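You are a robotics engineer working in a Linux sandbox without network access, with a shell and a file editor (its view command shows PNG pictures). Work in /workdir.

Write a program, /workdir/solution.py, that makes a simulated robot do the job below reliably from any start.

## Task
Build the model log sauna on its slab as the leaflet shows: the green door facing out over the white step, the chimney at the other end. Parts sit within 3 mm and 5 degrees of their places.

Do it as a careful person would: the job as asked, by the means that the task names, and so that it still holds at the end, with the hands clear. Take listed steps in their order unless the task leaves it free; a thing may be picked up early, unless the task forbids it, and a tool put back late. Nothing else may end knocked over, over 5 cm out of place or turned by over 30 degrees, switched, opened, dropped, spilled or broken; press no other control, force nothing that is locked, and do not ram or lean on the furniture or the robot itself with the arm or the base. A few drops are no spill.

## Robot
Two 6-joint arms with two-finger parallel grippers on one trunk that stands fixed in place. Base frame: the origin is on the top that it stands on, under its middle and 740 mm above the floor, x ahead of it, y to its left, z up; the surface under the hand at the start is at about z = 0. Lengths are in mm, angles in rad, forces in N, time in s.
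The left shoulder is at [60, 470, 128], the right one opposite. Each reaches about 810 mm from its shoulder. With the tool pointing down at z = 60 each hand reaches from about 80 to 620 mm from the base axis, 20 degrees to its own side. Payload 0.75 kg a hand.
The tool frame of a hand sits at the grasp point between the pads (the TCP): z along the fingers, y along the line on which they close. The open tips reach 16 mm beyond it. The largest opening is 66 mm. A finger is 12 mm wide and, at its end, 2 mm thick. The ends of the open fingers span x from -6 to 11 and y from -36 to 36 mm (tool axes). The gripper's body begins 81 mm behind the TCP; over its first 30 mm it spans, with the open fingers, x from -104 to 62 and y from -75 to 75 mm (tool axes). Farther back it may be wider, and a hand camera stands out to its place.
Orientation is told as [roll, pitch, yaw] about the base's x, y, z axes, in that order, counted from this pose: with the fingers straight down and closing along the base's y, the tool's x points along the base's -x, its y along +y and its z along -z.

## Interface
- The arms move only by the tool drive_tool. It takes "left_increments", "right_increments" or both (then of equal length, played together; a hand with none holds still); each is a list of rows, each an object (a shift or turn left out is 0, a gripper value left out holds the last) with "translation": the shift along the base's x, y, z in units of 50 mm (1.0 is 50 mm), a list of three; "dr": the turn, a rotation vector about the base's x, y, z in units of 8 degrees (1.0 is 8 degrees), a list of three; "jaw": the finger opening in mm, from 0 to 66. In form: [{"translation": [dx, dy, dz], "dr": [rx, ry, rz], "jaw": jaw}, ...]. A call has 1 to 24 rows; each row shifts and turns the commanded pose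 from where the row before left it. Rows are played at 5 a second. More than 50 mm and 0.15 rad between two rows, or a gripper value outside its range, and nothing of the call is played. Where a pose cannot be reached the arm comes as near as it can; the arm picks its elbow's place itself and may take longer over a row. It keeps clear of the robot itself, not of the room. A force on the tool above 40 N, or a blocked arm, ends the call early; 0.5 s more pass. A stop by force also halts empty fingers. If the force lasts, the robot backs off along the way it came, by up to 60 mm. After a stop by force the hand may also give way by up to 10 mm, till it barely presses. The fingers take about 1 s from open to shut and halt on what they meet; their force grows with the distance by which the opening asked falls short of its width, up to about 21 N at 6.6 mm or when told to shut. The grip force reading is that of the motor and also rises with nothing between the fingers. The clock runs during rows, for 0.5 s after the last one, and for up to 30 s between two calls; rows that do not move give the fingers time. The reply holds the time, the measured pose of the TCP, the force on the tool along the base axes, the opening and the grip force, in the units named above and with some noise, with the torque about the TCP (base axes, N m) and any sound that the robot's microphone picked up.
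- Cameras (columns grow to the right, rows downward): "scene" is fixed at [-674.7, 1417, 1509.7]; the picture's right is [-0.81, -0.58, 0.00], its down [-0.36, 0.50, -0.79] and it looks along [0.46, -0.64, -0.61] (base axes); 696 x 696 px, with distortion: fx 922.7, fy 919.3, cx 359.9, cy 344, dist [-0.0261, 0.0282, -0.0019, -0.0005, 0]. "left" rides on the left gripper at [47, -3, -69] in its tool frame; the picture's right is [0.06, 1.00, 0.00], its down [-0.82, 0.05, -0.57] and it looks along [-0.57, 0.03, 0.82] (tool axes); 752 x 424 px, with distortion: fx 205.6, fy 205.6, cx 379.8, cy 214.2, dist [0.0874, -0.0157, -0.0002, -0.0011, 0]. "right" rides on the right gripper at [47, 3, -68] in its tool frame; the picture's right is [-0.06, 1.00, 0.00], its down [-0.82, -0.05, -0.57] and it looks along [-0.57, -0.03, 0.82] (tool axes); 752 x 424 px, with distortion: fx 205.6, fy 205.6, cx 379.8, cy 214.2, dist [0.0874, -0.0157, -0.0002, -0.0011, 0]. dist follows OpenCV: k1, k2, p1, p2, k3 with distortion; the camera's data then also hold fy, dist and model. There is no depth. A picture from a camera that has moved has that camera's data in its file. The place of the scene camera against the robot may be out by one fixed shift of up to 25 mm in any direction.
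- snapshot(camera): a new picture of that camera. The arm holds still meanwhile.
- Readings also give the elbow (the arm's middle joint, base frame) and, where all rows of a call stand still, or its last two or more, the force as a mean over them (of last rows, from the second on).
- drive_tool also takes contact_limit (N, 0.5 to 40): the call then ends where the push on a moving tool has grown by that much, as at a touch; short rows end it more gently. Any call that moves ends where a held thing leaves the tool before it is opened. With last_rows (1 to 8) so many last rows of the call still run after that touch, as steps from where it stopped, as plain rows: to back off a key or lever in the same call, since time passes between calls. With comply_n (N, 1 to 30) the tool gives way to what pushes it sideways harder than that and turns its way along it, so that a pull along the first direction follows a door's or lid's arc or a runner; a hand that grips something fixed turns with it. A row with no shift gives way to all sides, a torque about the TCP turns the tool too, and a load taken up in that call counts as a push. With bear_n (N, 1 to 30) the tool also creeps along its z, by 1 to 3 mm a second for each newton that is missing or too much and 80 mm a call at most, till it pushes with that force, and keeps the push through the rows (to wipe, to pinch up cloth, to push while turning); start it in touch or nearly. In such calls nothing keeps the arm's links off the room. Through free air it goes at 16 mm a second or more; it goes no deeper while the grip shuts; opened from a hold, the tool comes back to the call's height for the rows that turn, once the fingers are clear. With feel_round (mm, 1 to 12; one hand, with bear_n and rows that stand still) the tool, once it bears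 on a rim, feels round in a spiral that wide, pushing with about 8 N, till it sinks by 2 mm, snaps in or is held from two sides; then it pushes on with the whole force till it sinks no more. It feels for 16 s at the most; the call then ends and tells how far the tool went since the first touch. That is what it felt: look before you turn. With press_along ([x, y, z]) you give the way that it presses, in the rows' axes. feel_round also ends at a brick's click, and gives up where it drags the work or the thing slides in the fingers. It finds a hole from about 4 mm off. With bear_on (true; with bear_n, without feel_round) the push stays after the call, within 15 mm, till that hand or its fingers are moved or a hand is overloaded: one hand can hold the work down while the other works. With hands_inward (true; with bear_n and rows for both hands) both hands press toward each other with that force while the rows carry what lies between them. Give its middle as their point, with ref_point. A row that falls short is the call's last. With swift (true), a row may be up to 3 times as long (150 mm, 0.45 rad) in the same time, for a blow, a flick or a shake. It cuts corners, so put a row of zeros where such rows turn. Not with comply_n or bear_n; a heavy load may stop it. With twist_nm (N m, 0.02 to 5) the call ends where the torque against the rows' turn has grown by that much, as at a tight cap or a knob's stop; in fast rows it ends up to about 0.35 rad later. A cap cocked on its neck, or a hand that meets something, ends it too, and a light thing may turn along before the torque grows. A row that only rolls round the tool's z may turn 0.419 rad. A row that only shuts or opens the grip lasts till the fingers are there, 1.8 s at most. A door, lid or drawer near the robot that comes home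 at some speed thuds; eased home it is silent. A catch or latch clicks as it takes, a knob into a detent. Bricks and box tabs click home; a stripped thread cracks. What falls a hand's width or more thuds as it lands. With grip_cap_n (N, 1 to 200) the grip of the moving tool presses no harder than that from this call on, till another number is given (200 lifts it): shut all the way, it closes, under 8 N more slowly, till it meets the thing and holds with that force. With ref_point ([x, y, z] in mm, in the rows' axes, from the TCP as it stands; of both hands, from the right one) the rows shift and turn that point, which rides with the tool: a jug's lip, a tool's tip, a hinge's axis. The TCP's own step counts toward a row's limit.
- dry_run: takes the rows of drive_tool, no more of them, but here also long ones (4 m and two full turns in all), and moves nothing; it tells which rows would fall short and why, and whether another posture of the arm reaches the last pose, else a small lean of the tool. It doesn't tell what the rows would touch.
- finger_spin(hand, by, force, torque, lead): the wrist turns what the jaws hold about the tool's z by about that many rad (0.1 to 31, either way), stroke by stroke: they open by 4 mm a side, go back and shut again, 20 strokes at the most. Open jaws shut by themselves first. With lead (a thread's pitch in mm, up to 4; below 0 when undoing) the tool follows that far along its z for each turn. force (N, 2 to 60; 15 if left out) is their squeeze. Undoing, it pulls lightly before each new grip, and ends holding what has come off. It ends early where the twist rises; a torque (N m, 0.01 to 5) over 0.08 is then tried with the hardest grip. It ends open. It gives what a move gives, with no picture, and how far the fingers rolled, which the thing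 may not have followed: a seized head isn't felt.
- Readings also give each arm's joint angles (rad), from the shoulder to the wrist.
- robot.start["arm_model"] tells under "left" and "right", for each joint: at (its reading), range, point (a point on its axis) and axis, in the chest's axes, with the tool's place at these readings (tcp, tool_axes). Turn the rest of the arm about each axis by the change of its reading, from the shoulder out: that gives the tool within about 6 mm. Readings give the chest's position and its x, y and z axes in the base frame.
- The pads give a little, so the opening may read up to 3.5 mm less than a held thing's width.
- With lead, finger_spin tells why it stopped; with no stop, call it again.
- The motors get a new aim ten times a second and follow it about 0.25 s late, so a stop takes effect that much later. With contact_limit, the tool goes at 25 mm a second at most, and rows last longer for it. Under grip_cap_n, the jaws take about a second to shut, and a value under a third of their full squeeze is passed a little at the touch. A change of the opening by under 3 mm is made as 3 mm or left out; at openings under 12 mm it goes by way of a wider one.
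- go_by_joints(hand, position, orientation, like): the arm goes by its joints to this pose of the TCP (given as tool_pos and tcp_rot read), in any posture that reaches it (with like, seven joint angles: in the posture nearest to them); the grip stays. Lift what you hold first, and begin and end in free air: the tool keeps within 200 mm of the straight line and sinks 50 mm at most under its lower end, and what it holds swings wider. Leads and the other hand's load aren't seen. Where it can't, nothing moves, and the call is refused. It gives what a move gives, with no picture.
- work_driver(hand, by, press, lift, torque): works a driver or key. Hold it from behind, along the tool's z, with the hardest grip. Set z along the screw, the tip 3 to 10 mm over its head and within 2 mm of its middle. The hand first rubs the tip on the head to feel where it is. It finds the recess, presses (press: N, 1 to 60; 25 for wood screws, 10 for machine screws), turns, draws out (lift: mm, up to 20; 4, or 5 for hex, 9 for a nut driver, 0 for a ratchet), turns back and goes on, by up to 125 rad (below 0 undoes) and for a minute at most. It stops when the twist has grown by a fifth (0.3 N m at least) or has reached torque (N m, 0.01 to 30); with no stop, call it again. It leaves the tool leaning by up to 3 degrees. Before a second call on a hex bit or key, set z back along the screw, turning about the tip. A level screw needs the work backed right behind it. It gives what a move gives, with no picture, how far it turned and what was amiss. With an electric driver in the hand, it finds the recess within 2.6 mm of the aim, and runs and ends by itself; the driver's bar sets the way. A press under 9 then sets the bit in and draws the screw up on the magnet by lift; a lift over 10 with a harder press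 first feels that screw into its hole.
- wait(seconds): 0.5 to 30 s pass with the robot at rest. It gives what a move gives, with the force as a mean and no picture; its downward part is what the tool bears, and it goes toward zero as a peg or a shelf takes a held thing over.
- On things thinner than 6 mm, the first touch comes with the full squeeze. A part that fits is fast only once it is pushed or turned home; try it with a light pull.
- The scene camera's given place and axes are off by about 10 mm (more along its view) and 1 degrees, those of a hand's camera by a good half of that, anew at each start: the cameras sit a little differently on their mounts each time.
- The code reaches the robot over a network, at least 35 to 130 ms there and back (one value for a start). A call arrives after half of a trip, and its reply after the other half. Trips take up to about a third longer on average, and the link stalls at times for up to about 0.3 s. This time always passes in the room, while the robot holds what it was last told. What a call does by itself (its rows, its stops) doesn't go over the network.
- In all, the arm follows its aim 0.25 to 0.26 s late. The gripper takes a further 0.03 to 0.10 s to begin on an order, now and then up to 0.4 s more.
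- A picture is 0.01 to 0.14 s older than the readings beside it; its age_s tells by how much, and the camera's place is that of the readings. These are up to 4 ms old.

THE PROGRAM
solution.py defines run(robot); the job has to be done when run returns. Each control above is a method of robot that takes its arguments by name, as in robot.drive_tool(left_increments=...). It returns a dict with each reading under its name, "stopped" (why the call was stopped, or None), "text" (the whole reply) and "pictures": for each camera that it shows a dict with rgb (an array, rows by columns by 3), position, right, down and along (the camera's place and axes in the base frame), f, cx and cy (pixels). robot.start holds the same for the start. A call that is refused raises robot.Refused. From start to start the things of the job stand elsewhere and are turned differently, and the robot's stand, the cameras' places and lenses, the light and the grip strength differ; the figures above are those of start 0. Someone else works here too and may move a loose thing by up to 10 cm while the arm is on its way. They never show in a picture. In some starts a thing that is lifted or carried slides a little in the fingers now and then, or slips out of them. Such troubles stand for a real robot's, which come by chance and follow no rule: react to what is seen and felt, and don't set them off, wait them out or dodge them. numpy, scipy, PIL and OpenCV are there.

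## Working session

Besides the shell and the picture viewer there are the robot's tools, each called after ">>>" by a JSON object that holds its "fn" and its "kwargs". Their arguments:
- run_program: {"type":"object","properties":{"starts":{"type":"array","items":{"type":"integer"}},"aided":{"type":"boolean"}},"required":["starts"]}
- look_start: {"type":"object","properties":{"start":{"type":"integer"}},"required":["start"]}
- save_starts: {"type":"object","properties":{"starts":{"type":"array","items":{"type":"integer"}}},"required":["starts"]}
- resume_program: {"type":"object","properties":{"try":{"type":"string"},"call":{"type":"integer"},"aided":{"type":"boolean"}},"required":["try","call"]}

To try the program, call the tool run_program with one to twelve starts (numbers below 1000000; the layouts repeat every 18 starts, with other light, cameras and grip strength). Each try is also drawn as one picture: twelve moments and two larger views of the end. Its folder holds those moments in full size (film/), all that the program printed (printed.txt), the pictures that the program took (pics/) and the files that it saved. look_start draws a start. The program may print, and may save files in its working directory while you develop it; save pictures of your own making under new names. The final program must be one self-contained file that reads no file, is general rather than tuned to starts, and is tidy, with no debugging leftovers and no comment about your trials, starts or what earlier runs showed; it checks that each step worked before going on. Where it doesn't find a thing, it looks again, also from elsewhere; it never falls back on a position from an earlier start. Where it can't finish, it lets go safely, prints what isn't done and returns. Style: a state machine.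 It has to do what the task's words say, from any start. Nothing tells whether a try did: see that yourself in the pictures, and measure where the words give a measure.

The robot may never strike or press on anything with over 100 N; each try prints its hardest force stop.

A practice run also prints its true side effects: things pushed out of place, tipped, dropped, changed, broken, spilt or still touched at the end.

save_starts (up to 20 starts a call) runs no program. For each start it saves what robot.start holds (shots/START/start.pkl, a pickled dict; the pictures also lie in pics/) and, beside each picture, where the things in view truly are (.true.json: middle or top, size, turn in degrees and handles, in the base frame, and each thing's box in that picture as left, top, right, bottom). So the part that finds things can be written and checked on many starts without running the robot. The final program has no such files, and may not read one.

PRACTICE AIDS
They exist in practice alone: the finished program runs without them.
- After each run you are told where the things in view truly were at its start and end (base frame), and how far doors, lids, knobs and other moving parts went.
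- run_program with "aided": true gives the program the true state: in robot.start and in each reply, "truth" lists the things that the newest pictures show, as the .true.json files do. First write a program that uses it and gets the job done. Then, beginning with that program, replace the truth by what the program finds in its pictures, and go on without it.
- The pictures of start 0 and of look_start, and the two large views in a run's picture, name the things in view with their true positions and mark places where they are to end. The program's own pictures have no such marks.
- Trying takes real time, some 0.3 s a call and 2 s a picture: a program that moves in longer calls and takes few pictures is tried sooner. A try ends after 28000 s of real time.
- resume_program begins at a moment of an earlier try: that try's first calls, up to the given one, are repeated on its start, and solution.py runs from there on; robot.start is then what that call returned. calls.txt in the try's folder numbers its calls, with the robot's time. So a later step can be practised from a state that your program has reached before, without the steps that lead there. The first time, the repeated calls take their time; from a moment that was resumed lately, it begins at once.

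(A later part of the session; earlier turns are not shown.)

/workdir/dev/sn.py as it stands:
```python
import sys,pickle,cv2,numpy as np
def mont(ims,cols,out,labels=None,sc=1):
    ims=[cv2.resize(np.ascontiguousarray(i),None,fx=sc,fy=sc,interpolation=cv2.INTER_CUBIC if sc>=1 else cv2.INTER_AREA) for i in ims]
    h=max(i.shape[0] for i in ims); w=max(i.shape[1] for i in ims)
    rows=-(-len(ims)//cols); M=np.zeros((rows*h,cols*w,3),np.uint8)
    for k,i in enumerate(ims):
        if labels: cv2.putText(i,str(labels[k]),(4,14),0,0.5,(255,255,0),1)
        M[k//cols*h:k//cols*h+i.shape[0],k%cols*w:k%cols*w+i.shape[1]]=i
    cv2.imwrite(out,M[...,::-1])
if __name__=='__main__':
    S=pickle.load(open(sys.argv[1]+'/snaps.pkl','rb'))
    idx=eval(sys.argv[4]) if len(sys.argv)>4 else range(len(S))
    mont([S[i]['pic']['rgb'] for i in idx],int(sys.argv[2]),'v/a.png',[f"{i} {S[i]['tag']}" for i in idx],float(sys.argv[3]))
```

View /workdir/v/a.png

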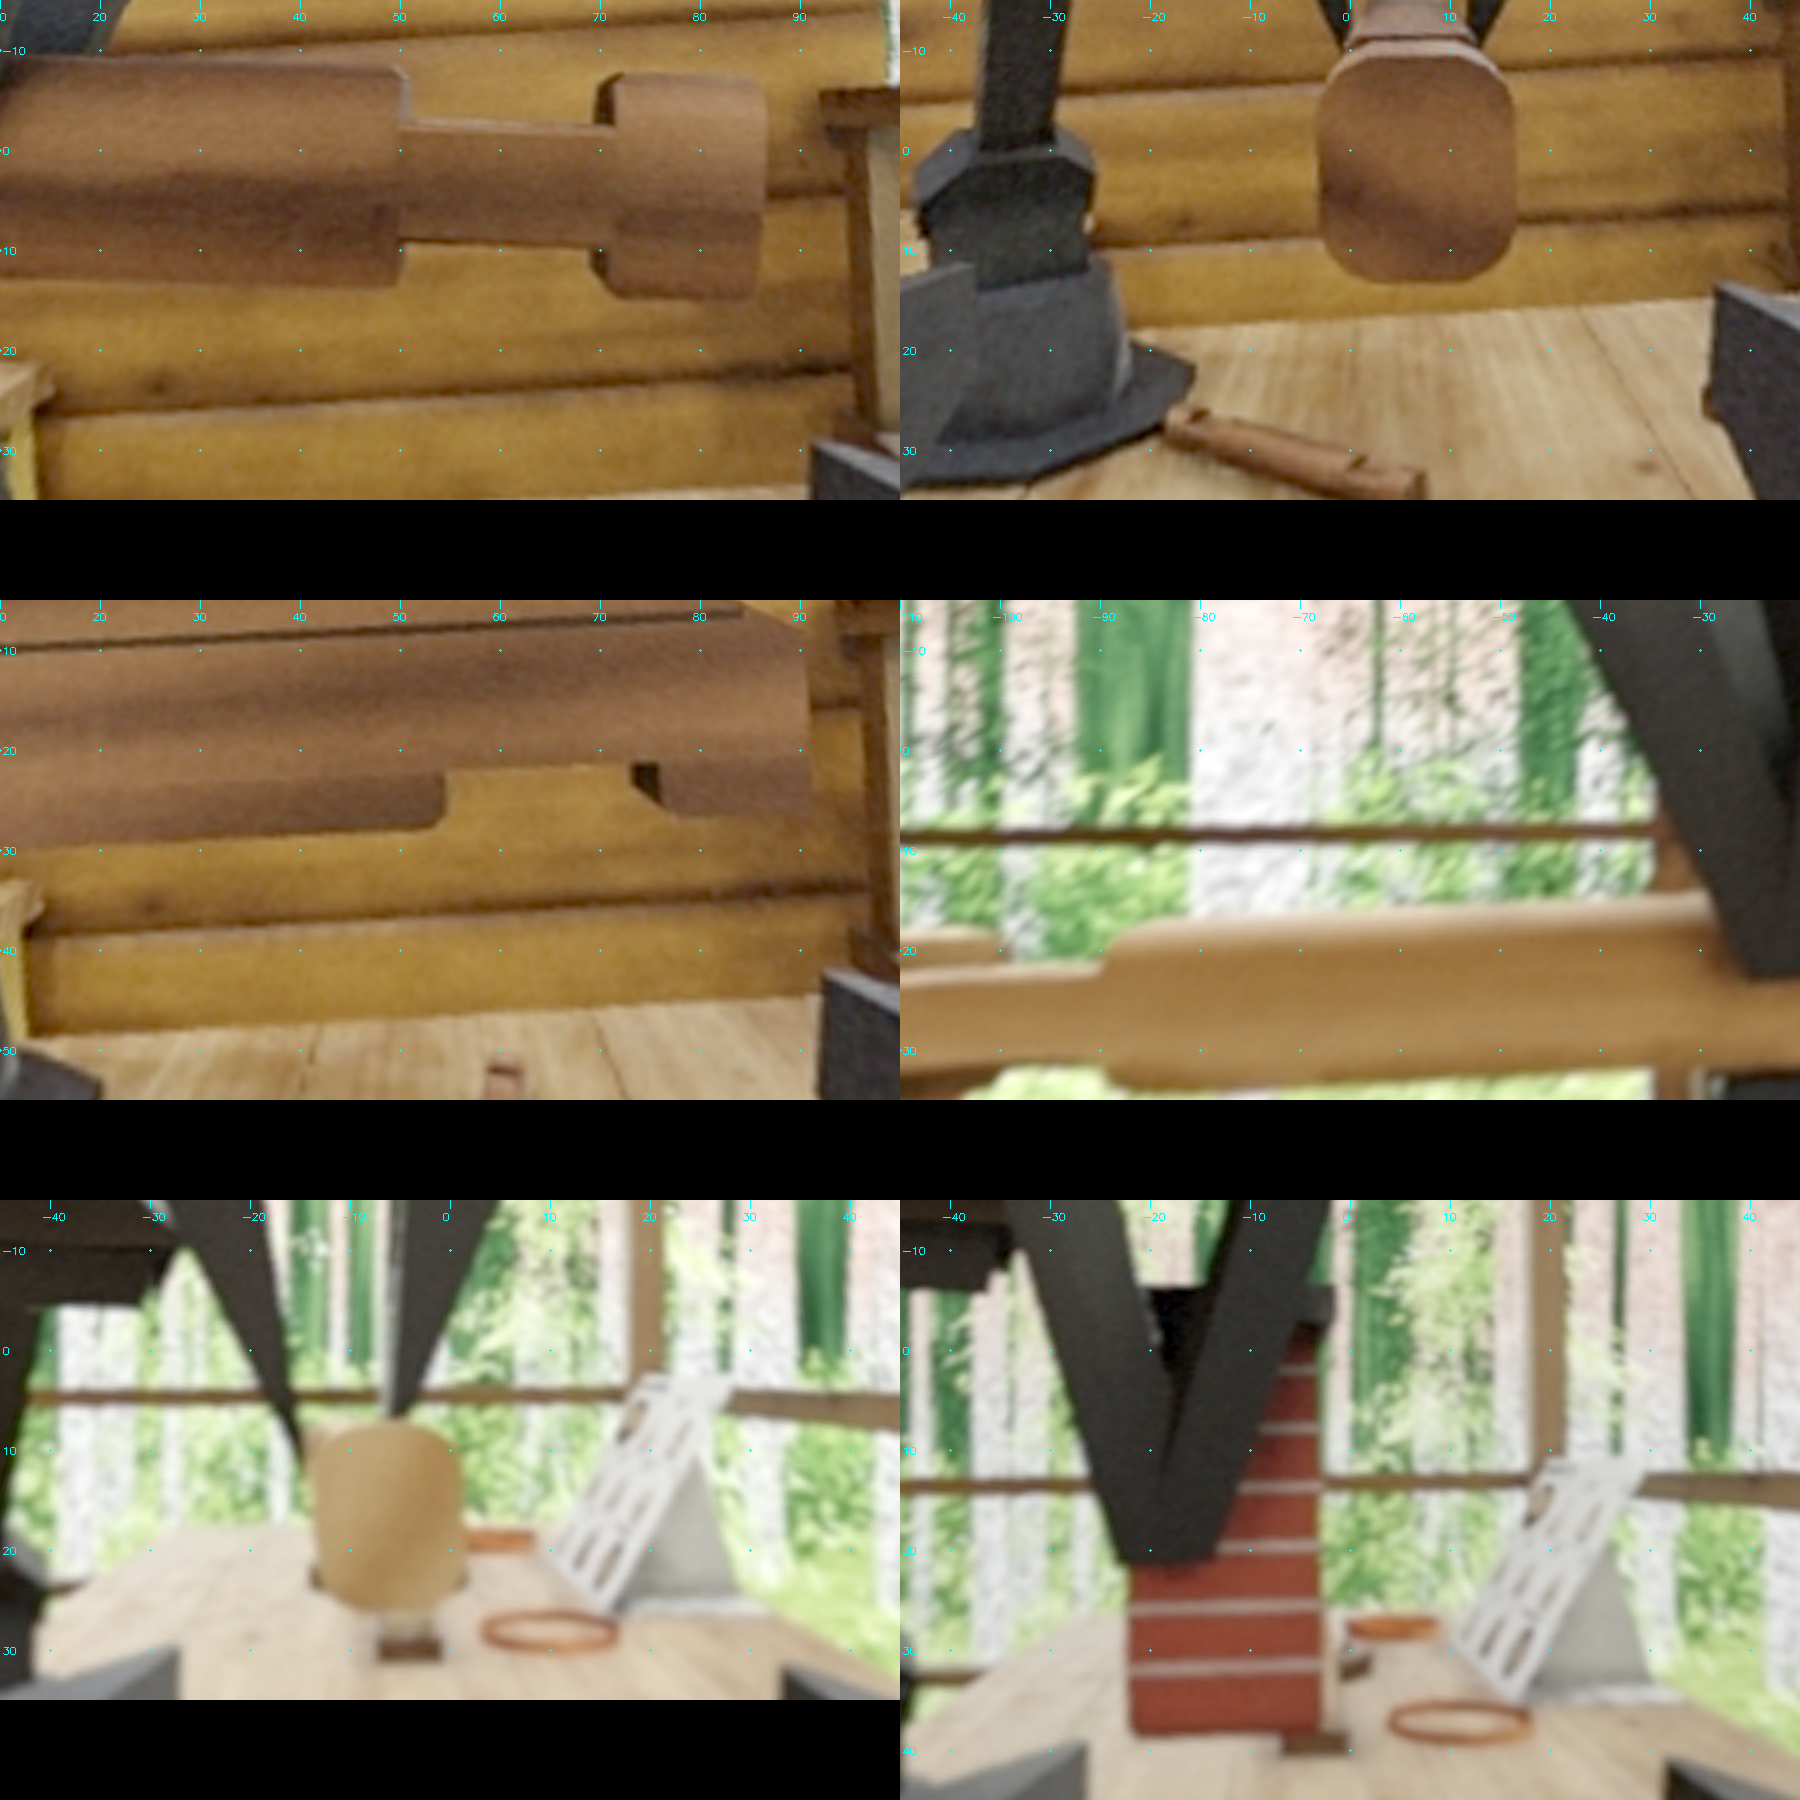

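```bash
mkdir -p /workdir/src; cd /workdir; cat > src/a_head.py <<'EOF'
"""Builds the model log sauna with two arms, guided by their hand cameras."""
import itertools

import cv2
import numpy as np
from scipy.spatial import ConvexHull
from scipy.spatial.transform import Rotation


# ---------------------------------------------------------------- poses

def pose(at=(0, 0, 0), turn=(0, 0, 0)):
    """4 x 4 pose from a position and a rotation vector or matrix."""
    T = np.eye(4)
    T[:3, :3] = turn if np.ndim(turn) == 2 else cv2.Rodrigues(np.array(turn, float))[0]
    T[:3, 3] = at
    return T


def flat(x, y, z, yaw):
    return pose((x, y, z), (0, 0, yaw))


def inv(T):
    return pose(-T[:3, :3].T @ T[:3, 3], T[:3, :3].T)


def apply(T, points):
    return np.asarray(points, float) @ T[:3, :3].T + T[:3, 3]


def rotvec(R):
    return Rotation.from_matrix(R[:3, :3]).as_rotvec()


def nudge(step):
    """Pose of a small step (shift, rotation vector)."""
    return pose(step[:3], step[3:])


def step_of(T):
    return np.r_[T[:3, 3], rotvec(T)]


def adjoint(T):
    """Carries a small step from T's own frame into its parent's."""
    R = T[:3, :3]
    return np.block([[R, np.cross(T[:3, 3], R.T).T], [np.zeros((3, 3)), R]])


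def yaw_of(T):
    return np.arctan2(T[1, 0], T[0, 0])


def wrap(angle, period=2 * np.pi):
    return (angle + period / 2) % period - period / 2


def unit(v):
    return v / np.maximum(np.linalg.norm(v, axis=-1, keepdims=True), 1e-12)


EOF
cat > src/b_shapes.py <<'EOF'
# ---------------------------------------------------------------- the kit's shapes (mm)

TABLE, WOOD, PALE, SLATE, WHITE, GREEN, SHINGLE, BRICK, STONE, SOOT, FINGER = range(11)

DIM = dict(half_w=10., half_h=11.7, web=6., round=7.5, notch=10.65, chamfer=1.5, short=55., long=70.,
           slab_x=90., slab_y=115., slab_t=12., house_y=15., step_x=25., step_y0=-105., step_y1=-75., step_h=8.,
           door_x=18., door_y0=-13., door_y1=-3., door_z=11.7,
           g_eave=14., g_top=55., g_slot=7.65, g_floor=44., b_w=7., b_h=8.5, b_web=4.5, b_round=5.,
           r_x=92., r_y=105., r_slope=0.57, r_t=4.5, r_board=5., r_top=69., r_board_y=105., s_y=55., s_out=13., s_in=10.7,
           s_top=69., s_floor=57., c_body=10., c_cap=12., c_cap_t=4., c_flue=6., c_h=46.)


class Shape:
    """A solid made of convex pieces, each given as (material, corner points)."""

    def __init__(self, pieces):
        self.planes, self.materials, ends, normals, owners = [], [], [], [], []
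        count = 0
        for index, (material, points) in enumerate(pieces):
            hull = ConvexHull(np.array(points, float))
            self.planes.append(np.unique(hull.equations.round(6), axis=0))
            self.materials.append(material)
            for face, corners in enumerate(hull.simplices):
                for k, other in enumerate(hull.neighbors[face]):
                    pair = hull.equations[[face, other], :3]
                    if other > face and pair[0] @ pair[1] < 0.9999:
                        ends.append(np.delete(corners, k) + count)
                        normals.append(pair)
                        owners.append(index)
            count += len(points)
        self.points = np.vstack([points for _, points in pieces]).astype(float)
        self.ends, self.normals, self.owners = np.array(ends), np.array(normals), np.array(owners)
        self.sharp = (self.normals[:, 0] * self.normals[:, 1]).sum(1) < 0.65
        self.low, self.high = self.points.min(0), self.points.max(0)

    def cast(self, origin, rays):
        """Distance, material and surface normal of each ray's first hit."""
        depth, material, normal = np.full(len(rays), np.inf), np.zeros(len(rays), int), np.zeros((len(rays), 3))
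        with np.errstate(divide='ignore', invalid='ignore'):
            a, b = (self.low - origin) / rays, (self.high - origin) / rays
            near = np.flatnonzero(np.minimum(a, b).max(1).clip(0) <= np.maximum(a, b).min(1))
            for planes, made_of in zip(self.planes, self.materials) if len(near) else ():
                slope = rays[near] @ planes[:, :3].T
                reach = -(planes[:, :3] @ origin + planes[:, 3]) / slope
                entries = np.where(slope < 0, reach, -np.inf)
                enter = entries.max(1)
                hit = (enter > 0) & (enter < np.where(slope >= 0, reach, np.inf).min(1)) & (enter < depth[near])
                depth[near[hit]], material[near[hit]] = enter[hit], made_of
                normal[near[hit]] = planes[entries[hit].argmax(1), :3]
        return depth, material, normal


def box(xs, ys, zs):
    return list(itertools.product(xs, ys, zs))


def log_pieces(material, notch_at, half_w, half_h, web, radius, d, floor=-np.inf):
    """A log along x about its own middle, notched from above and below near both ends."""
    arc = np.radians([0, 30, 60, 90])
    section = [(sy * (half_w - radius + radius * np.cos(a)), max(sz * (half_h - radius + radius * np.sin(a)), floor))
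               for sy in (-1, 1) for sz in (-1, 1) for a in arc]
    lip = half_h - d['chamfer']

    def end(x, inward):
        return ([(x, y, np.clip(z, -lip, lip)) for y, z in section]
                + [(x + inward * d['chamfer'], y, z) for y, z in section])

    inner, outer = notch_at - d['notch'], notch_at + d['notch']
    pieces = [end(-inner, 1) + end(inner, -1)]
    for s in (-1, 1):
        pieces.append(end(s * outer, s) + [(s * (notch_at + 25), y, z) for y, z in section])
        pieces.append(box((s * inner, s * outer), (-half_w, half_w), (max(-web, floor), web)))
    return [(material, points) for points in pieces]


def kit(d):
    """The shapes by name. Logs have their origin on their axis, all else under its middle."""
    def log(notch_at, **more):
        return log_pieces(WOOD, notch_at, d['half_w'], d['half_h'], d['web'], d['round'], d, **more)

    def prism(outline, half):
        return [(x, y, z) for x, z in outline for y in (-half, half)]

    slab = [(SLATE, box((-d['slab_x'], d['slab_x']), (-d['slab_y'], d['slab_y']), (0, d['slab_t']))),
            (WHITE, box((-d['step_x'], d['step_x']), (d['step_y0'], d['step_y1']), (d['slab_t'], d['slab_t'] + d['step_h'])))]
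    for s in (-1, 1):
        slab += [(m, np.array(p) + (0, d['house_y'] + s * d['long'], 18)) for m, p in log(d['short'], floor=-6.5)]
    door = [(GREEN, box((-d['door_x'], d['door_x']), (d['door_y0'], d['door_y1']), (-d['door_z'], d['door_z'])))]
    foot, inner, outer = d['half_h'] - d['web'], d['short'] - d['notch'], d['short'] + d['notch']
    gable = [prism([(-inner, 0), (inner, 0), (inner, foot), (-inner, foot)], 10),
             prism([(-d['g_slot'], foot), (d['g_slot'], foot), (d['g_slot'], d['g_floor']), (-d['g_slot'], d['g_floor'])], 10)]
    roof = [(SHINGLE, box((-d['r_board'], d['r_board']), ys, (d['r_x'] * d['r_slope'], d['r_top'])))
            for ys in ((-d['r_board_y'], d['s_y'] - d['s_out']), (d['s_y'] + d['s_out'], d['r_board_y']))]
    for s in (-1, 1):
        gable.append(prism([(s * outer, 0), (s * 80, 0), (s * 80, foot), (s * outer, foot)], 10))
        gable.append(prism([(s * d['g_slot'], foot), (s * 80, foot), (s * 80, d['g_eave']), (s * d['g_slot'], d['g_top'])], 10))
        peak, tilt = (d['r_x'] - d['r_t'] * d['r_slope']) * d['r_slope'], d['r_t'] * d['r_slope']
        roof.append((SHINGLE, prism([(0, peak), (0, peak + d['r_t'] + tilt * d['r_slope']), (s * d['r_x'], d['r_t']), (s * (d['r_x'] - tilt), 0)], d['r_y'])))
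        wall, around, heights = (s * d['s_in'], s * d['s_out']), (-d['s_out'], d['s_out']), (48, d['s_top'])
        roof.append((STONE, np.array(box(wall, around, heights)) + (0, d['s_y'], 0)))
        roof.append((STONE, np.array(box(around, wall, heights)) + (0, d['s_y'], 0)))
    body, cap, flue = [(-d[k], d[k]) for k in ('c_body', 'c_cap', 'c_flue')]
    chimney = [(BRICK, box(body, body, (0, d['c_h'] - d['c_cap_t']))), (STONE, box(cap, cap, (d['c_h'] - d['c_cap_t'], d['c_h']))),
               (SOOT, box(flue, flue, (d['c_h'], d['c_h'] + 0.1)))]
    return dict(slab=slab, long=log(d['long']), short=log(d['short']), door=log(d['short']) + door,
                gable=[(WOOD, p) for p in gable], roof=roof, chimney=chimney,
                beam=log_pieces(PALE, d['long'], d['b_w'], d['b_h'], d['b_web'], d['b_round'], d))


SHAPES = {name: Shape(pieces) for name, pieces in kit(DIM).items()}


EOF
python3 - <<'EOF'
import sys; sys.path.insert(0,'dev')
from geo import *
import json
# colour statistics: hand-picked patches
def st(f,pts):
    rgb=cv2.imread(f)[...,::-1].astype(np.float32)
    for n,(x,y) in pts.items():
        m=rgb[y-1:y+2,x-1:x+2].mean((0,1)); l=np.log(m+10); print(f[-22:],n.ljust(8),m.round(0),np.round([l.mean(),l[0]-l[1],l[1]-l[2]],2))
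P='runs/002_start0/pics/'
st(P+'023_left.png',dict(white=(345,35),slate=(380,190),wood=(330,105),table=(530,100),finger=(150,220),woodside=(640,140)))
st(P+'030_left.png',dict(table=(300,150),pale=(580,182),stone=(340,195),soot=(351,186),brick=(358,157),shingle=(30,165)))
st(P+'037_left.png',dict(green=(375,32),wood=(330,55),gable=(290,125),table=(600,100)))
st(P+'041_left.png',dict(green=(362,142)))
st(P+'048_right.png',dict(shingle=(320,100),board=(386,100),table=(500,40),finger=(250,230)))
EOF
```

```text
art0/pics/023_left.png white    [209. 211. 218.] [ 5.4  -0.01 -0.03]
art0/pics/023_left.png slate    [62. 67. 79.] [ 4.37 -0.06 -0.14]
art0/pics/023_left.png wood     [100.  70.  54.] [4.41 0.32 0.23]
art0/pics/023_left.png table    [136. 114.  85.] [4.79 0.16 0.27]
art0/pics/023_left.png finger   [26. 24. 22.] [3.53 0.06 0.07]
art0/pics/023_left.png woodside [97. 59. 37.] [4.25 0.44 0.4 ]
art0/pics/030_left.png table    [152. 125.  89.] [4.86 0.19 0.3 ]
art0/pics/030_left.png pale     [197. 176. 141.] [5.19 0.1  0.21]
art0/pics/030_left.png stone    [112. 109. 107.] [4.78 0.02 0.01]
art0/pics/030_left.png soot     [31. 32. 33.] [ 3.74 -0.02 -0.03]
art0/pics/030_left.png brick    [87. 42. 36.] [4.12 0.62 0.14]
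art0/pics/030_left.png shingle  [101. 101. 105.] [ 4.72  0.   -0.04]
art0/pics/037_left.png green    [ 98. 174. 146.] [ 4.98 -0.54  0.17]
art0/pics/037_left.png wood     [151. 107.  74.] [4.76 0.32 0.33]
art0/pics/037_left.png gable    [146. 102.  63.] [4.69 0.33 0.42]
art0/pics/037_left.png table    [175. 147. 107.] [5.01 0.17 0.29]
art0/pics/041_left.png green    [22. 48. 24.] [ 3.68 -0.6   0.52]
rt0/pics/048_right.png shingle  [119. 115. 113.] [4.83 0.03 0.02]
rt0/pics/048_right.png board    [144. 141. 138.] [5.02 0.02 0.02]
rt0/pics/048_right.png table    [141. 122.  98.] [4.86 0.13 0.19]
rt0/pics/048_right.png finger   [34. 34. 29.] [3.75 0.01 0.11]
```

```bash
cd /workdir; cat > src/d_kin.py <<'EOF'
# ---------------------------------------------------------------- arm kinematics

JOINTS = [0, 1, 3, 4, 5, 6]
DOWN = np.diag([-1., 1., -1., 1.])


class Chain:
    """Kinematics of one arm, taken from the robot's own description of it."""

    def __init__(self, start, side):
        model = start['arm_model'][side]
        chest = pose(start['chest position'])
        axes, points = unit(np.array(model['axis'])[JOINTS]), apply(chest, np.array(model['point'])[JOINTS])
        self.limits = np.array(model['range'])[JOINTS]
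        T, zero_axes, zero_points = np.eye(4), [], []
        for axis, point, angle in zip(axes, points, np.array(model['at'])[JOINTS]):
            zero_axes.append(T[:3, :3] @ axis)
            zero_points.append(apply(T, point))
            T = T @ pose(point) @ pose(turn=-angle * axis) @ pose(-point)
        self.sign = np.round(np.sum(zero_axes, axis=1))
        self.shoulder = zero_points[1].round()
        self.upper = (zero_points[2] - self.shoulder) * (1, 0, 1)
        self.fore = np.linalg.norm(zero_points[4] - zero_points[2])
        self.hand = np.linalg.norm(apply(chest, model['tcp']) - points[4])

    def frames(self, q):
        """The frame of each joint and, last, of the tool."""
        T, frames = np.eye(4), []
        offsets = [self.shoulder, (0, 0, 0), self.upper, (0, 0, self.fore), (0, 0, 0), (0, 0, 0)]
        for offset, axis, angle in zip(offsets, np.eye(3)[[2, 1, 1, 2, 1, 2]], q * self.sign):
            T = T @ pose(offset, axis * angle)
            frames.append(T)
        return frames + [T @ pose((0, 0, self.hand))]

    def tool(self, q):
        return self.frames(q)[-1]

    def jacobian(self, q):
        """The tool's step, in its own frame, for a turn of each joint."""
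        *joints, tool = self.frames(q)
        return np.array([adjoint(inv(tool) @ T)[:, 3 + k] * s for T, k, s in zip(joints, (2, 1, 1, 2, 1, 2), self.sign)]).T

    def slack(self, T):
        """How far the wrist could still be stretched out at this tool pose."""
        return np.linalg.norm(self.upper) + self.fore - np.linalg.norm(T[:3, 3] - self.hand * T[:3, 2] - self.shoulder)

    def solve(self, T):
        """Joint angles, elbow up, that reach the pose or come nearest to it."""
        wrist = T[:3, 3] - self.hand * T[:3, 2] - self.shoulder
        upper, far = np.linalg.norm(self.upper), np.linalg.norm(wrist)
        heading, lean = np.arctan2(wrist[1], wrist[0]), np.arctan2(np.hypot(*wrist[:2]), wrist[2])
        first = lean - np.arccos(np.clip((far ** 2 + upper ** 2 - self.fore ** 2) / (2 * far * upper), -1, 1))
        second = lean + np.arccos(np.clip((far ** 2 - upper ** 2 + self.fore ** 2) / (2 * far * self.fore), -1, 1))
        M = (pose(turn=(0, 0, heading)) @ pose(turn=(0, second, 0)))[:3, :3].T @ T[:3, :3]
        shoulder = first - np.arctan2(self.upper[0], self.upper[2])
        return self.sign * [heading, shoulder, second - shoulder, np.arctan2(M[1, 2], M[0, 2]),
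                            np.arccos(np.clip(M[2, 2], -1, 1)), np.arctan2(M[2, 1], -M[2, 0])]


def read_tool(reply, side):
    return pose(reply[side + '_tool_pos'], Rotation.from_euler('xyz', reply[side + '_tcp_rot']).as_matrix()) @ DOWN


EOF
cat > dev/base2.py <<'EOF'
import pickle
np.set_printoptions(precision=3,suppress=True,linewidth=200)
LOG=open('log.txt','w'); SNAPS=[]; MOVES=[]
def say(*a): print(*a,file=LOG,flush=True)
def clean(w): return {k:v for k,v in w.items() if k not in('pictures','text','truth')}
class XArm:
    def __init__(s,robot,h):
        s.r=robot; s.h=h; s.ch=Chain(robot.start,h); s.T=read_tool(robot.start,h); s.last=robot.start
    def path(s,Ts,jaw=None,still=0,**kw):
        rows=[]; T0=s.T
        for T in Ts:
            rows.append(dict(translation=list((T[:3,3]-T0[:3,3])/50),dr=list(rotvec(T[:3,:3]@T0[:3,:3].T)/np.radians(8)))); T0=T
        rows+=[dict(translation=[0,0,0]) for _ in range(still)]
        if jaw is not None: rows[0]['jaw']=jaw
        for i in range(0,len(rows),24):
            o=s.last=s.r.drive_tool(**{s.h+'_increments':rows[i:i+24]},**kw)
        s.T=Ts[-1]
        extra=[k for k in o if not k.startswith(('left_','right_','chest')) and k not in('text','t','stopped','truth','pictures') and 'allow' not in k]
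        if extra or o['stopped']: say(s.h,o['stopped'],{k:o[k] for k in extra}); s.T=read_tool(o,s.h)
        MOVES.append(dict(hand=s.h,path=Ts,read=clean(o),ok=not(extra or o['stopped'])))
        return o
    def go(s,T,step=40,**kw):
        q0,q1=s.ch.solve(s.T),s.ch.solve(T)
        n=int(max(1,np.ceil(np.linalg.norm(T[:3,3]-s.T[:3,3])/step*1.15),np.ceil(np.abs(q1-q0).sum()/0.14)))
        Ts=[]
        for k in range(1,n+1):
            X=s.ch.tool(q0+(q1-q0)*k/n); X[2,3]=s.T[2,3]+(T[2,3]-s.T[2,3])*k/n; Ts.append(X)
        return s.path(Ts[:-1]+[T],**kw)
    def snap(s,tag=''):
        w=s.r.wait(seconds=0.5)
        o=s.r.snapshot(camera=s.h); SNAPS.append(dict(tag=tag,hand=s.h,pic=o['pictures'][s.h],read=clean(w),cmd=s.T,move=len(MOVES)))
def dump(robot): pickle.dump(SNAPS,open('snaps.pkl','wb')); pickle.dump(dict(moves=MOVES,start=robot.start),open('moves.pkl','wb'))
EOF
cat > dev/ex4.py <<'EOF'
def run(robot):
    A={h:XArm(robot,h) for h in('left','right')}
    rng=np.random.default_rng(int(robot.start['left_tool_pos'][0]*10))
    slab=[t for t in robot.start['truth'] if t['name']=='slate slab'][0]['centre']
    try:
        for h,sg in(('left',1),('right',-1)): A[h].go(flat(230,sg*470,250,0)@DOWN)
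        for h,sg in(('left',1),('right',-1)):
            a=A[h]
            a.go(flat(250,sg*330,200,0)@pose(turn=(0,0.6,0))@DOWN)
            for j in (66,44,22,6): a.path([a.T],jaw=j,still=4); a.snap('jaw')
            a.path([a.T],jaw=66,still=4)
            n=0
            while n<44:
                near=n<30
                yaw=rng.uniform(-2.2,2.2) if n%2 else rng.choice([0,-np.pi/2,np.pi/2])
                p=np.r_[np.array(slab[:2])+rng.uniform(-70,70,2),rng.uniform(75,170)] if near else np.r_[rng.uniform(200,450),sg*rng.uniform(150,420),rng.uniform(110,190)]
                T=flat(*p,yaw)@pose(turn=(0,rng.uniform(0,0.4) if n%3==0 else 0,0))@DOWN
                q=a.ch.solve(T)
                if a.ch.slack(T)<12 or abs(q[5])>2.9 or np.hypot(*(T[:2,3]-a.ch.shoulder[:2]))<220: continue
                n+=1
                if a.T[2,3]<130: a.go(pose((0,0,25))@a.T) if a.ch.slack(pose((0,0,25))@a.T)>5 else None
                a.go(T); a.snap('near' if near else 'far')
                if n%4==0:
                    a.go(pose(rng.normal(0,6,3)*[1,1,.5]+np.r_[unit(a.ch.shoulder[:2]-T[:2,3])*4,0])@T); a.snap('step')
            a.go(flat(230,sg*470,250,0)@DOWN)
    finally: dump(robot)
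EOF
cat src/a_head.py src/d_kin.py > /tmp/k.py; python3 - <<'EOF'
exec(open('/tmp/k.py').read())
import pickle
np.set_printoptions(precision=3,suppress=True,linewidth=200)
for s in (0,5):
  d=pickle.load(open(f'shots/{s}/start.pkl','rb'))
  for h in ('left','right'):
    c=Chain(d,h); q=np.array(d[h+'_joint angles'])[JOINTS]; T=read_tool(d,h)
    print(c.sign,c.shoulder,c.upper,c.fore,c.hand,step_of(inv(T)@c.tool(q)),c.solve(T)-q,c.slack(T))
    J=c.jacobian(q); dq=np.random.randn(6)*1e-3; print(J@dq-step_of(inv(c.tool(q))@c.tool(q+dq)))
EOF
cat src/a_head.py src/d_kin.py dev/base2.py dev/ex4.py > solution.py
```

```text
[-1.  1.  1. -1.  1. -1.] [ 60. 470. 128.] [ 59.626  -0.    300.197] 300.00509995209364 199.74999374217762 [ 0.224  0.075 -0.073  0.001  0.002  0.001] [ 0.001  0.    -0.    -0.002 -0.001  0.002] 91.72662097105206
[-0. -0.  0.  0.  0. -0.]
[1. 1. 1. 1. 1. 1.] [  60. -470.  128.] [ 59.661  -0.    300.202] 299.97506562348167 199.7421838270524 [ 0.038  0.326  0.197 -0.     0.002 -0.   ] [ 0.001 -0.002  0.001 -0.002 -0.001  0.   ] 61.42662440125969
[-0.001  0.001  0.     0.    -0.     0.   ]
[-1.  1.  1. -1.  1. -1.] [ 60. 470. 128.] [ 59.482   0.    300.125] 299.9533797108536 199.74230898835629 [ 0.142 -0.075 -0.049  0.     0.001  0.001] [-0.    -0.     0.    -0.001 -0.001  0.001] 98.87627179473861
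[ 0. -0.  0.  0.  0. -0.]
[1. 1. 1. 1. 1. 1.] [  60. -470.  128.] [ 59.394   0.    300.073] 300.0511456491459 199.7338479076594 [ 0.219 -0.15  -0.257 -0.001 -0.    -0.002] [-0.     0.001 -0.001 -0.     0.001  0.002] 95.86831473242091
[ 0.  0. -0.  0.  0. -0.]
```

>>> {"fn": "run_program", "kwargs": {"starts": [0,3,10], "aided": true}}

```text
start 0: the program ran to its end; ended at 610 s after 431 calls; force stops 0; side effects: none; picture: runs/006_start0/film.png
truly, at the start (base frame, mm): slate slab middle [308.0, 8.0, 15.0], turned -90.0 degrees; long log middle [339.0, 133.0, 12.0], turned 1.0 degrees; long log middle [375.0, -120.0, 12.0], turned 6.0 degrees; door log middle [249.0, 363.0, 12.0], turned 6.0 degrees; short log middle [235.0, -362.0, 12.0], turned 37.0 degrees; long log middle [249.0, 196.0, 12.0], turned 12.0 degrees; long log middle [300.0, -189.0, 12.0], turned -8.0 degrees; door log middle [359.0, 375.0, 12.0], turned -90.0 degrees; short log middle [364.0, -402.0, 12.0], turned -81.0 degrees; long log middle [310.0, 261.0, 12.0], turned 0.0 degrees; long log middle [275.0, -250.0, 12.0], turned 5.0 degrees; gable middle [416.0, 371.0, 28.0], turned -103.0 degrees; gable middle [539.0, -430.0, 28.0], turned 158.0 degrees; ridge beam middle [470.0, 241.0, 9.0], turned -92.0 degrees; model roof middle [592.0, -254.0, 34.0], turned -93.0 degrees; model chimney middle [478.0, 63.0, 23.0], turned 79.0 degrees
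truly, at the end (base frame, mm): slate slab middle [308.0, 8.0, 15.0], turned -90.0 degrees; long log middle [339.0, 133.0, 12.0], turned 1.0 degrees; long log middle [375.0, -120.0, 12.0], turned 6.0 degrees; door log middle [249.0, 363.0, 12.0], turned 6.0 degrees; short log middle [235.0, -362.0, 12.0], turned 37.0 degrees; long log middle [249.0, 196.0, 12.0], turned 12.0 degrees; long log middle [300.0, -189.0, 12.0], turned -8.0 degrees; door log middle [359.0, 375.0, 12.0], turned -90.0 degrees; short log middle [364.0, -402.0, 12.0], turned -81.0 degrees; long log middle [310.0, 261.0, 12.0], turned 0.0 degrees; long log middle [275.0, -250.0, 12.0], turned 5.0 degrees; gable middle [416.0, 371.0, 28.0], turned -103.0 degrees; gable middle [539.0, -430.0, 28.0], turned 158.0 degrees; ridge beam middle [470.0, 241.0, 9.0], turned -92.0 degrees; model roof middle [592.0, -254.0, 34.0], turned -93.0 degrees; pail stave middle [335.0, 861.0, 66.0], turned -90.0 degrees

start 3: the program ran to its end; ended at 667 s after 432 calls; force stops 0; side effects: none; picture: runs/006_start3/film.png
truly, at the start (base frame, mm): slate slab middle [308.0, -30.0, 15.0], turned -88.0 degrees; long log middle [256.0, 130.0, 12.0], turned -12.0 degrees; long log middle [263.0, -154.0, 12.0], turned 2.0 degrees; door log middle [159.0, 342.0, 12.0], turned -3.0 degrees; short log middle [247.0, -380.0, 12.0], turned 113.0 degrees; long log middle [373.0, 206.0, 12.0], turned 7.0 degrees; long log middle [322.0, -206.0, 12.0], turned -4.0 degrees; door log middle [299.0, 388.0, 12.0], turned -95.0 degrees; short log middle [359.0, -461.0, 12.0], turned 90.0 degrees; long log middle [360.0, 263.0, 12.0], turned 1.0 degrees; long log middle [347.0, -253.0, 12.0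], turned -3.0 degrees; gable middle [418.0, 380.0, 28.0], turned -85.0 degrees; gable middle [420.0, -370.0, 28.0], turned -88.0 degrees; ridge beam middle [512.0, 241.0, 9.0], turned 102.0 degrees; model roof middle [590.0, -302.0, 34.0], turned -71.0 degrees; model chimney middle [504.0, 82.0, 23.0], turned -152.0 degrees
truly, at the end (base frame, mm): slate slab middle [308.0, -30.0, 15.0], turned -88.0 degrees; long log middle [256.0, 130.0, 12.0], turned -12.0 degrees; long log middle [263.0, -154.0, 12.0], turned 2.0 degrees; door log middle [159.0, 342.0, 12.0], turned -3.0 degrees; short log middle [247.0, -380.0, 12.0], turned 113.0 degrees; long log middle [373.0, 206.0, 12.0], turned 7.0 degrees; long log middle [322.0, -206.0, 12.0], turned -4.0 degrees; door log middle [299.0, 388.0, 12.0], turned -95.0 degrees; short log middle [359.0, -461.0, 12.0], turned 90.0 degrees; long log middle [360.0, 263.0, 12.0], turned 1.0 degrees; long log middle [347.0, -253.0, 12.0], turned -3.0 degrees; gable middle [418.0, 380.0, 28.0], turned -85.0 degrees; gable middle [420.0, -370.0, 28.0], turned -88.0 degrees; ridge beam middle [512.0, 241.0, 9.0], turned 102.0 degrees; model roof middle [590.0, -302.0, 34.0], turned -71.0 degrees; model chimney middle [504.0, 82.0, 23.0], turned -152.0 degrees

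start 10: the program ran to its end; ended at 625 s after 430 calls; force stops 0; side effects: none; picture: runs/006_start10/film.png
truly, at the start (base frame, mm): slate slab middle [304.0, 25.0, 15.0], turned 88.0 degrees; long log middle [335.0, 152.0, 12.0], turned -3.0 degrees; long log middle [241.0, -124.0, 12.0], turned -17.0 degrees; door log middle [257.0, 389.0, 12.0], turned -100.0 degrees; short log middle [213.0, -362.0, 12.0], turned 120.0 degrees; long log middle [338.0, 207.0, 12.0], turned -3.0 degrees; long log middle [264.0, -215.0, 12.0], turned -2.0 degrees; door log middle [333.0, 413.0, 12.0], turned -87.0 degrees; short log middle [319.0, -382.0, 12.0], turned -106.0 degrees; long log middle [256.0, 255.0, 12.0], turned 4.0 degrees; long log middle [348.0, -258.0, 12.0], turned -2.0 degrees; gable middle [400.0, 410.0, 28.0], turned -93.0 degrees; gable middle [416.0, -367.0, 28.0], turned -99.0 degrees; ridge beam middle [502.0, 340.0, 9.0], turned 92.0 degrees; model roof middle [596.0, -281.0, 34.0], turned -176.0 degrees; model chimney middle [489.0, 27.0, 23.0], turned 27.0 degrees
truly, at the end (base frame, mm): slate slab middle [304.0, 25.0, 15.0], turned 88.0 degrees; long log middle [335.0, 152.0, 12.0], turned -3.0 degrees; long log middle [241.0, -124.0, 12.0], turned -17.0 degrees; door log middle [257.0, 389.0, 12.0], turned -100.0 degrees; short log middle [213.0, -362.0, 12.0], turned 120.0 degrees; long log middle [338.0, 207.0, 12.0], turned -3.0 degrees; long log middle [264.0, -215.0, 12.0], turned -2.0 degrees; door log middle [333.0, 413.0, 12.0], turned -87.0 degrees; short log middle [319.0, -382.0, 12.0], turned -106.0 degrees; long log middle [256.0, 255.0, 12.0], turned 4.0 degrees; long log middle [348.0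, -258.0, 12.0], turned -2.0 degrees; gable middle [400.0, 410.0, 28.0], turned -93.0 degrees; gable middle [416.0, -367.0, 28.0], turned -99.0 degrees; ridge beam middle [502.0, 340.0, 9.0], turned 92.0 degrees; model roof middle [596.0, -281.0, 34.0], turned -176.0 degrees; model chimney middle [489.0, 27.0, 23.0], turned 27.0 degrees
```

```bash
cd /workdir; cut -c1-250 runs/006_start*/log.txt | head -8; cat > dev/hy.py <<'EOF'
exec(open('src/a_head.py').read()+open('src/d_kin.py').read())
import pickle,sys
np.set_printoptions(precision=2,suppress=True,linewidth=200)
import matplotlib
EOF
python3 -c "import matplotlib" ; python3 - <<'EOF'
exec(open('src/a_head.py').read()+open('src/d_kin.py').read())
import pickle,sys
np.set_printoptions(precision=2,suppress=True,linewidth=200)
for s in (0,3,10):
  D=pickle.load(open(f'runs/006_start{s}/moves.pkl','rb')); S=pickle.load(open(f'runs/006_start{s}/snaps.pkl','rb'))
  for h in ('left','right'):
    c=Chain(D['start'],h); E=[];SG=[];E2=[]; prev=None
    for i,m in enumerate(D['moves']):
        if m['hand']!=h: continue
        qs=[c.solve(T) for T in m['path']]
        if prev is not None and len(qs)>1:
            e=np.array(m['read'][h+'_joint angles'])[JOINTS]-qs[-1]; d=qs[-1]-qs[-2]
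            w=[x for x in S if x['move']==i+1]
            if w: E.append(e); SG.append(np.where(abs(d)>0.012,np.sign(d),0)); E2.append(np.array(w[0]['read'][h+'_joint angles'])[JOINTS]-qs[-1])
        prev=qs[-1]
    E=np.array(E)*1e3;SG=np.array(SG);E2=np.array(E2)*1e3
    print(s,h)
    for nm,X in(('end ',E),('wait',E2)):
      print('  ',nm,' | '.join('%5.1f±%.1f %5.1f±%.1f'%(X[SG[:,j]>0,j].mean(),X[SG[:,j]>0,j].std(),X[SG[:,j]<0,j].mean(),X[SG[:,j]<0,j].std()) for j in range(6)))
EOF
python3 dev/sn.py runs/006_start0 2 1.2 "[0,1,2,3]"
```

```text
0 left
   end   -7.1±7.9  11.0±10.7 |  -1.0±13.1  19.1±14.6 | -15.6±14.8   3.0±18.9 | -16.4±14.6   0.7±17.9 |  13.7±14.3  21.8±14.1 |   1.2±11.5   2.4±13.5
   wait  -6.6±7.4  10.2±10.0 |  -0.6±13.4  17.9±14.7 | -13.8±15.4   1.5±19.6 | -14.9±13.1  -0.3±16.5 |  14.1±14.4  20.7±13.6 |   2.8±11.3   0.9±13.1
0 right
   end   -7.2±6.9   2.0±5.9 |  -9.6±13.7  15.0±14.1 |  -4.0±12.8  18.8±25.3 |  -1.8±15.1   1.7±17.6 |  -5.2±14.3   8.7±13.2 |  -5.8±11.4  -0.3±5.8
   wait  -7.2±6.9   1.6±5.7 |  -9.0±14.0  14.0±14.7 |  -2.8±12.9  16.9±25.3 |  -1.8±15.1   0.7±17.5 |  -4.8±14.1   8.2±12.9 |  -4.1±11.1  -1.8±5.9
3 left
   end    0.0±4.1   8.6±8.3 |   3.2±6.6  24.6±12.1 | -22.3±13.5   2.5±13.4 | -24.9±17.2  -0.5±16.5 |   6.0±16.1  28.1±15.4 |   4.9±11.1   5.0±8.8
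   wait   0.7±3.6   7.6±7.3 |   3.7±7.2  24.0±12.1 | -21.1±13.0   0.4±12.9 | -24.9±17.2  -4.5±16.5 |   7.0±15.2  26.9±14.8 |   6.3±11.2   3.3±9.0
3 right
   end   -7.3±8.3   2.3±7.1 |  -0.5±8.8  19.1±10.1 | -12.1±11.4   1.7±13.0 | -12.4±7.6   0.6±11.9 |   5.2±13.7  15.8±16.6 |  -0.9±7.5   4.7±11.6
   wait  -7.1±8.5   2.1±7.3 |   0.8±9.7  18.4±9.9 | -11.3±11.6  -0.3±14.4 | -12.4±7.6  -0.6±11.9 |   6.5±14.0  15.3±17.1 |   0.6±7.8   3.6±12.2
10 left
   end   -2.4±10.2  -4.4±6.6 |  -6.4±7.0  18.9±10.7 |  -2.9±12.3  21.5±12.4 |  -4.5±13.5  -9.5±17.7 |  -2.0±11.7   9.5±15.8 |  -0.2±13.2  -2.9±11.0
   wait  -2.3±10.3  -4.4±6.6 |  -5.3±7.3  17.1±10.5 |  -0.8±12.2  19.3±12.2 |  -3.5±12.5 -11.2±17.6 |  -1.1±12.1   9.1±16.0 |   1.5±12.9  -4.7±11.1
10 right
   end   -1.1±7.2   1.1±9.6 | -11.8±8.5  19.5±14.3 |  -6.8±17.6   9.1±17.5 |  -7.4±7.8  -0.6±3.3 |   2.8±11.2  10.3±24.4 |   8.4±9.8   6.8±8.8
   wait  -0.7±7.4   1.1±9.6 | -11.1±8.1  18.4±13.9 |  -5.5±17.7   6.8±17.7 |  -6.3±7.9  -1.4±3.9 |   5.1±13.8   9.5±24.6 |  10.4±9.5   5.4±8.9Traceback (most recent call last):
  File "<string>", line 1, in <module>
    import matplotlib
ModuleNotFoundError: No module named 'matplotlib'
```

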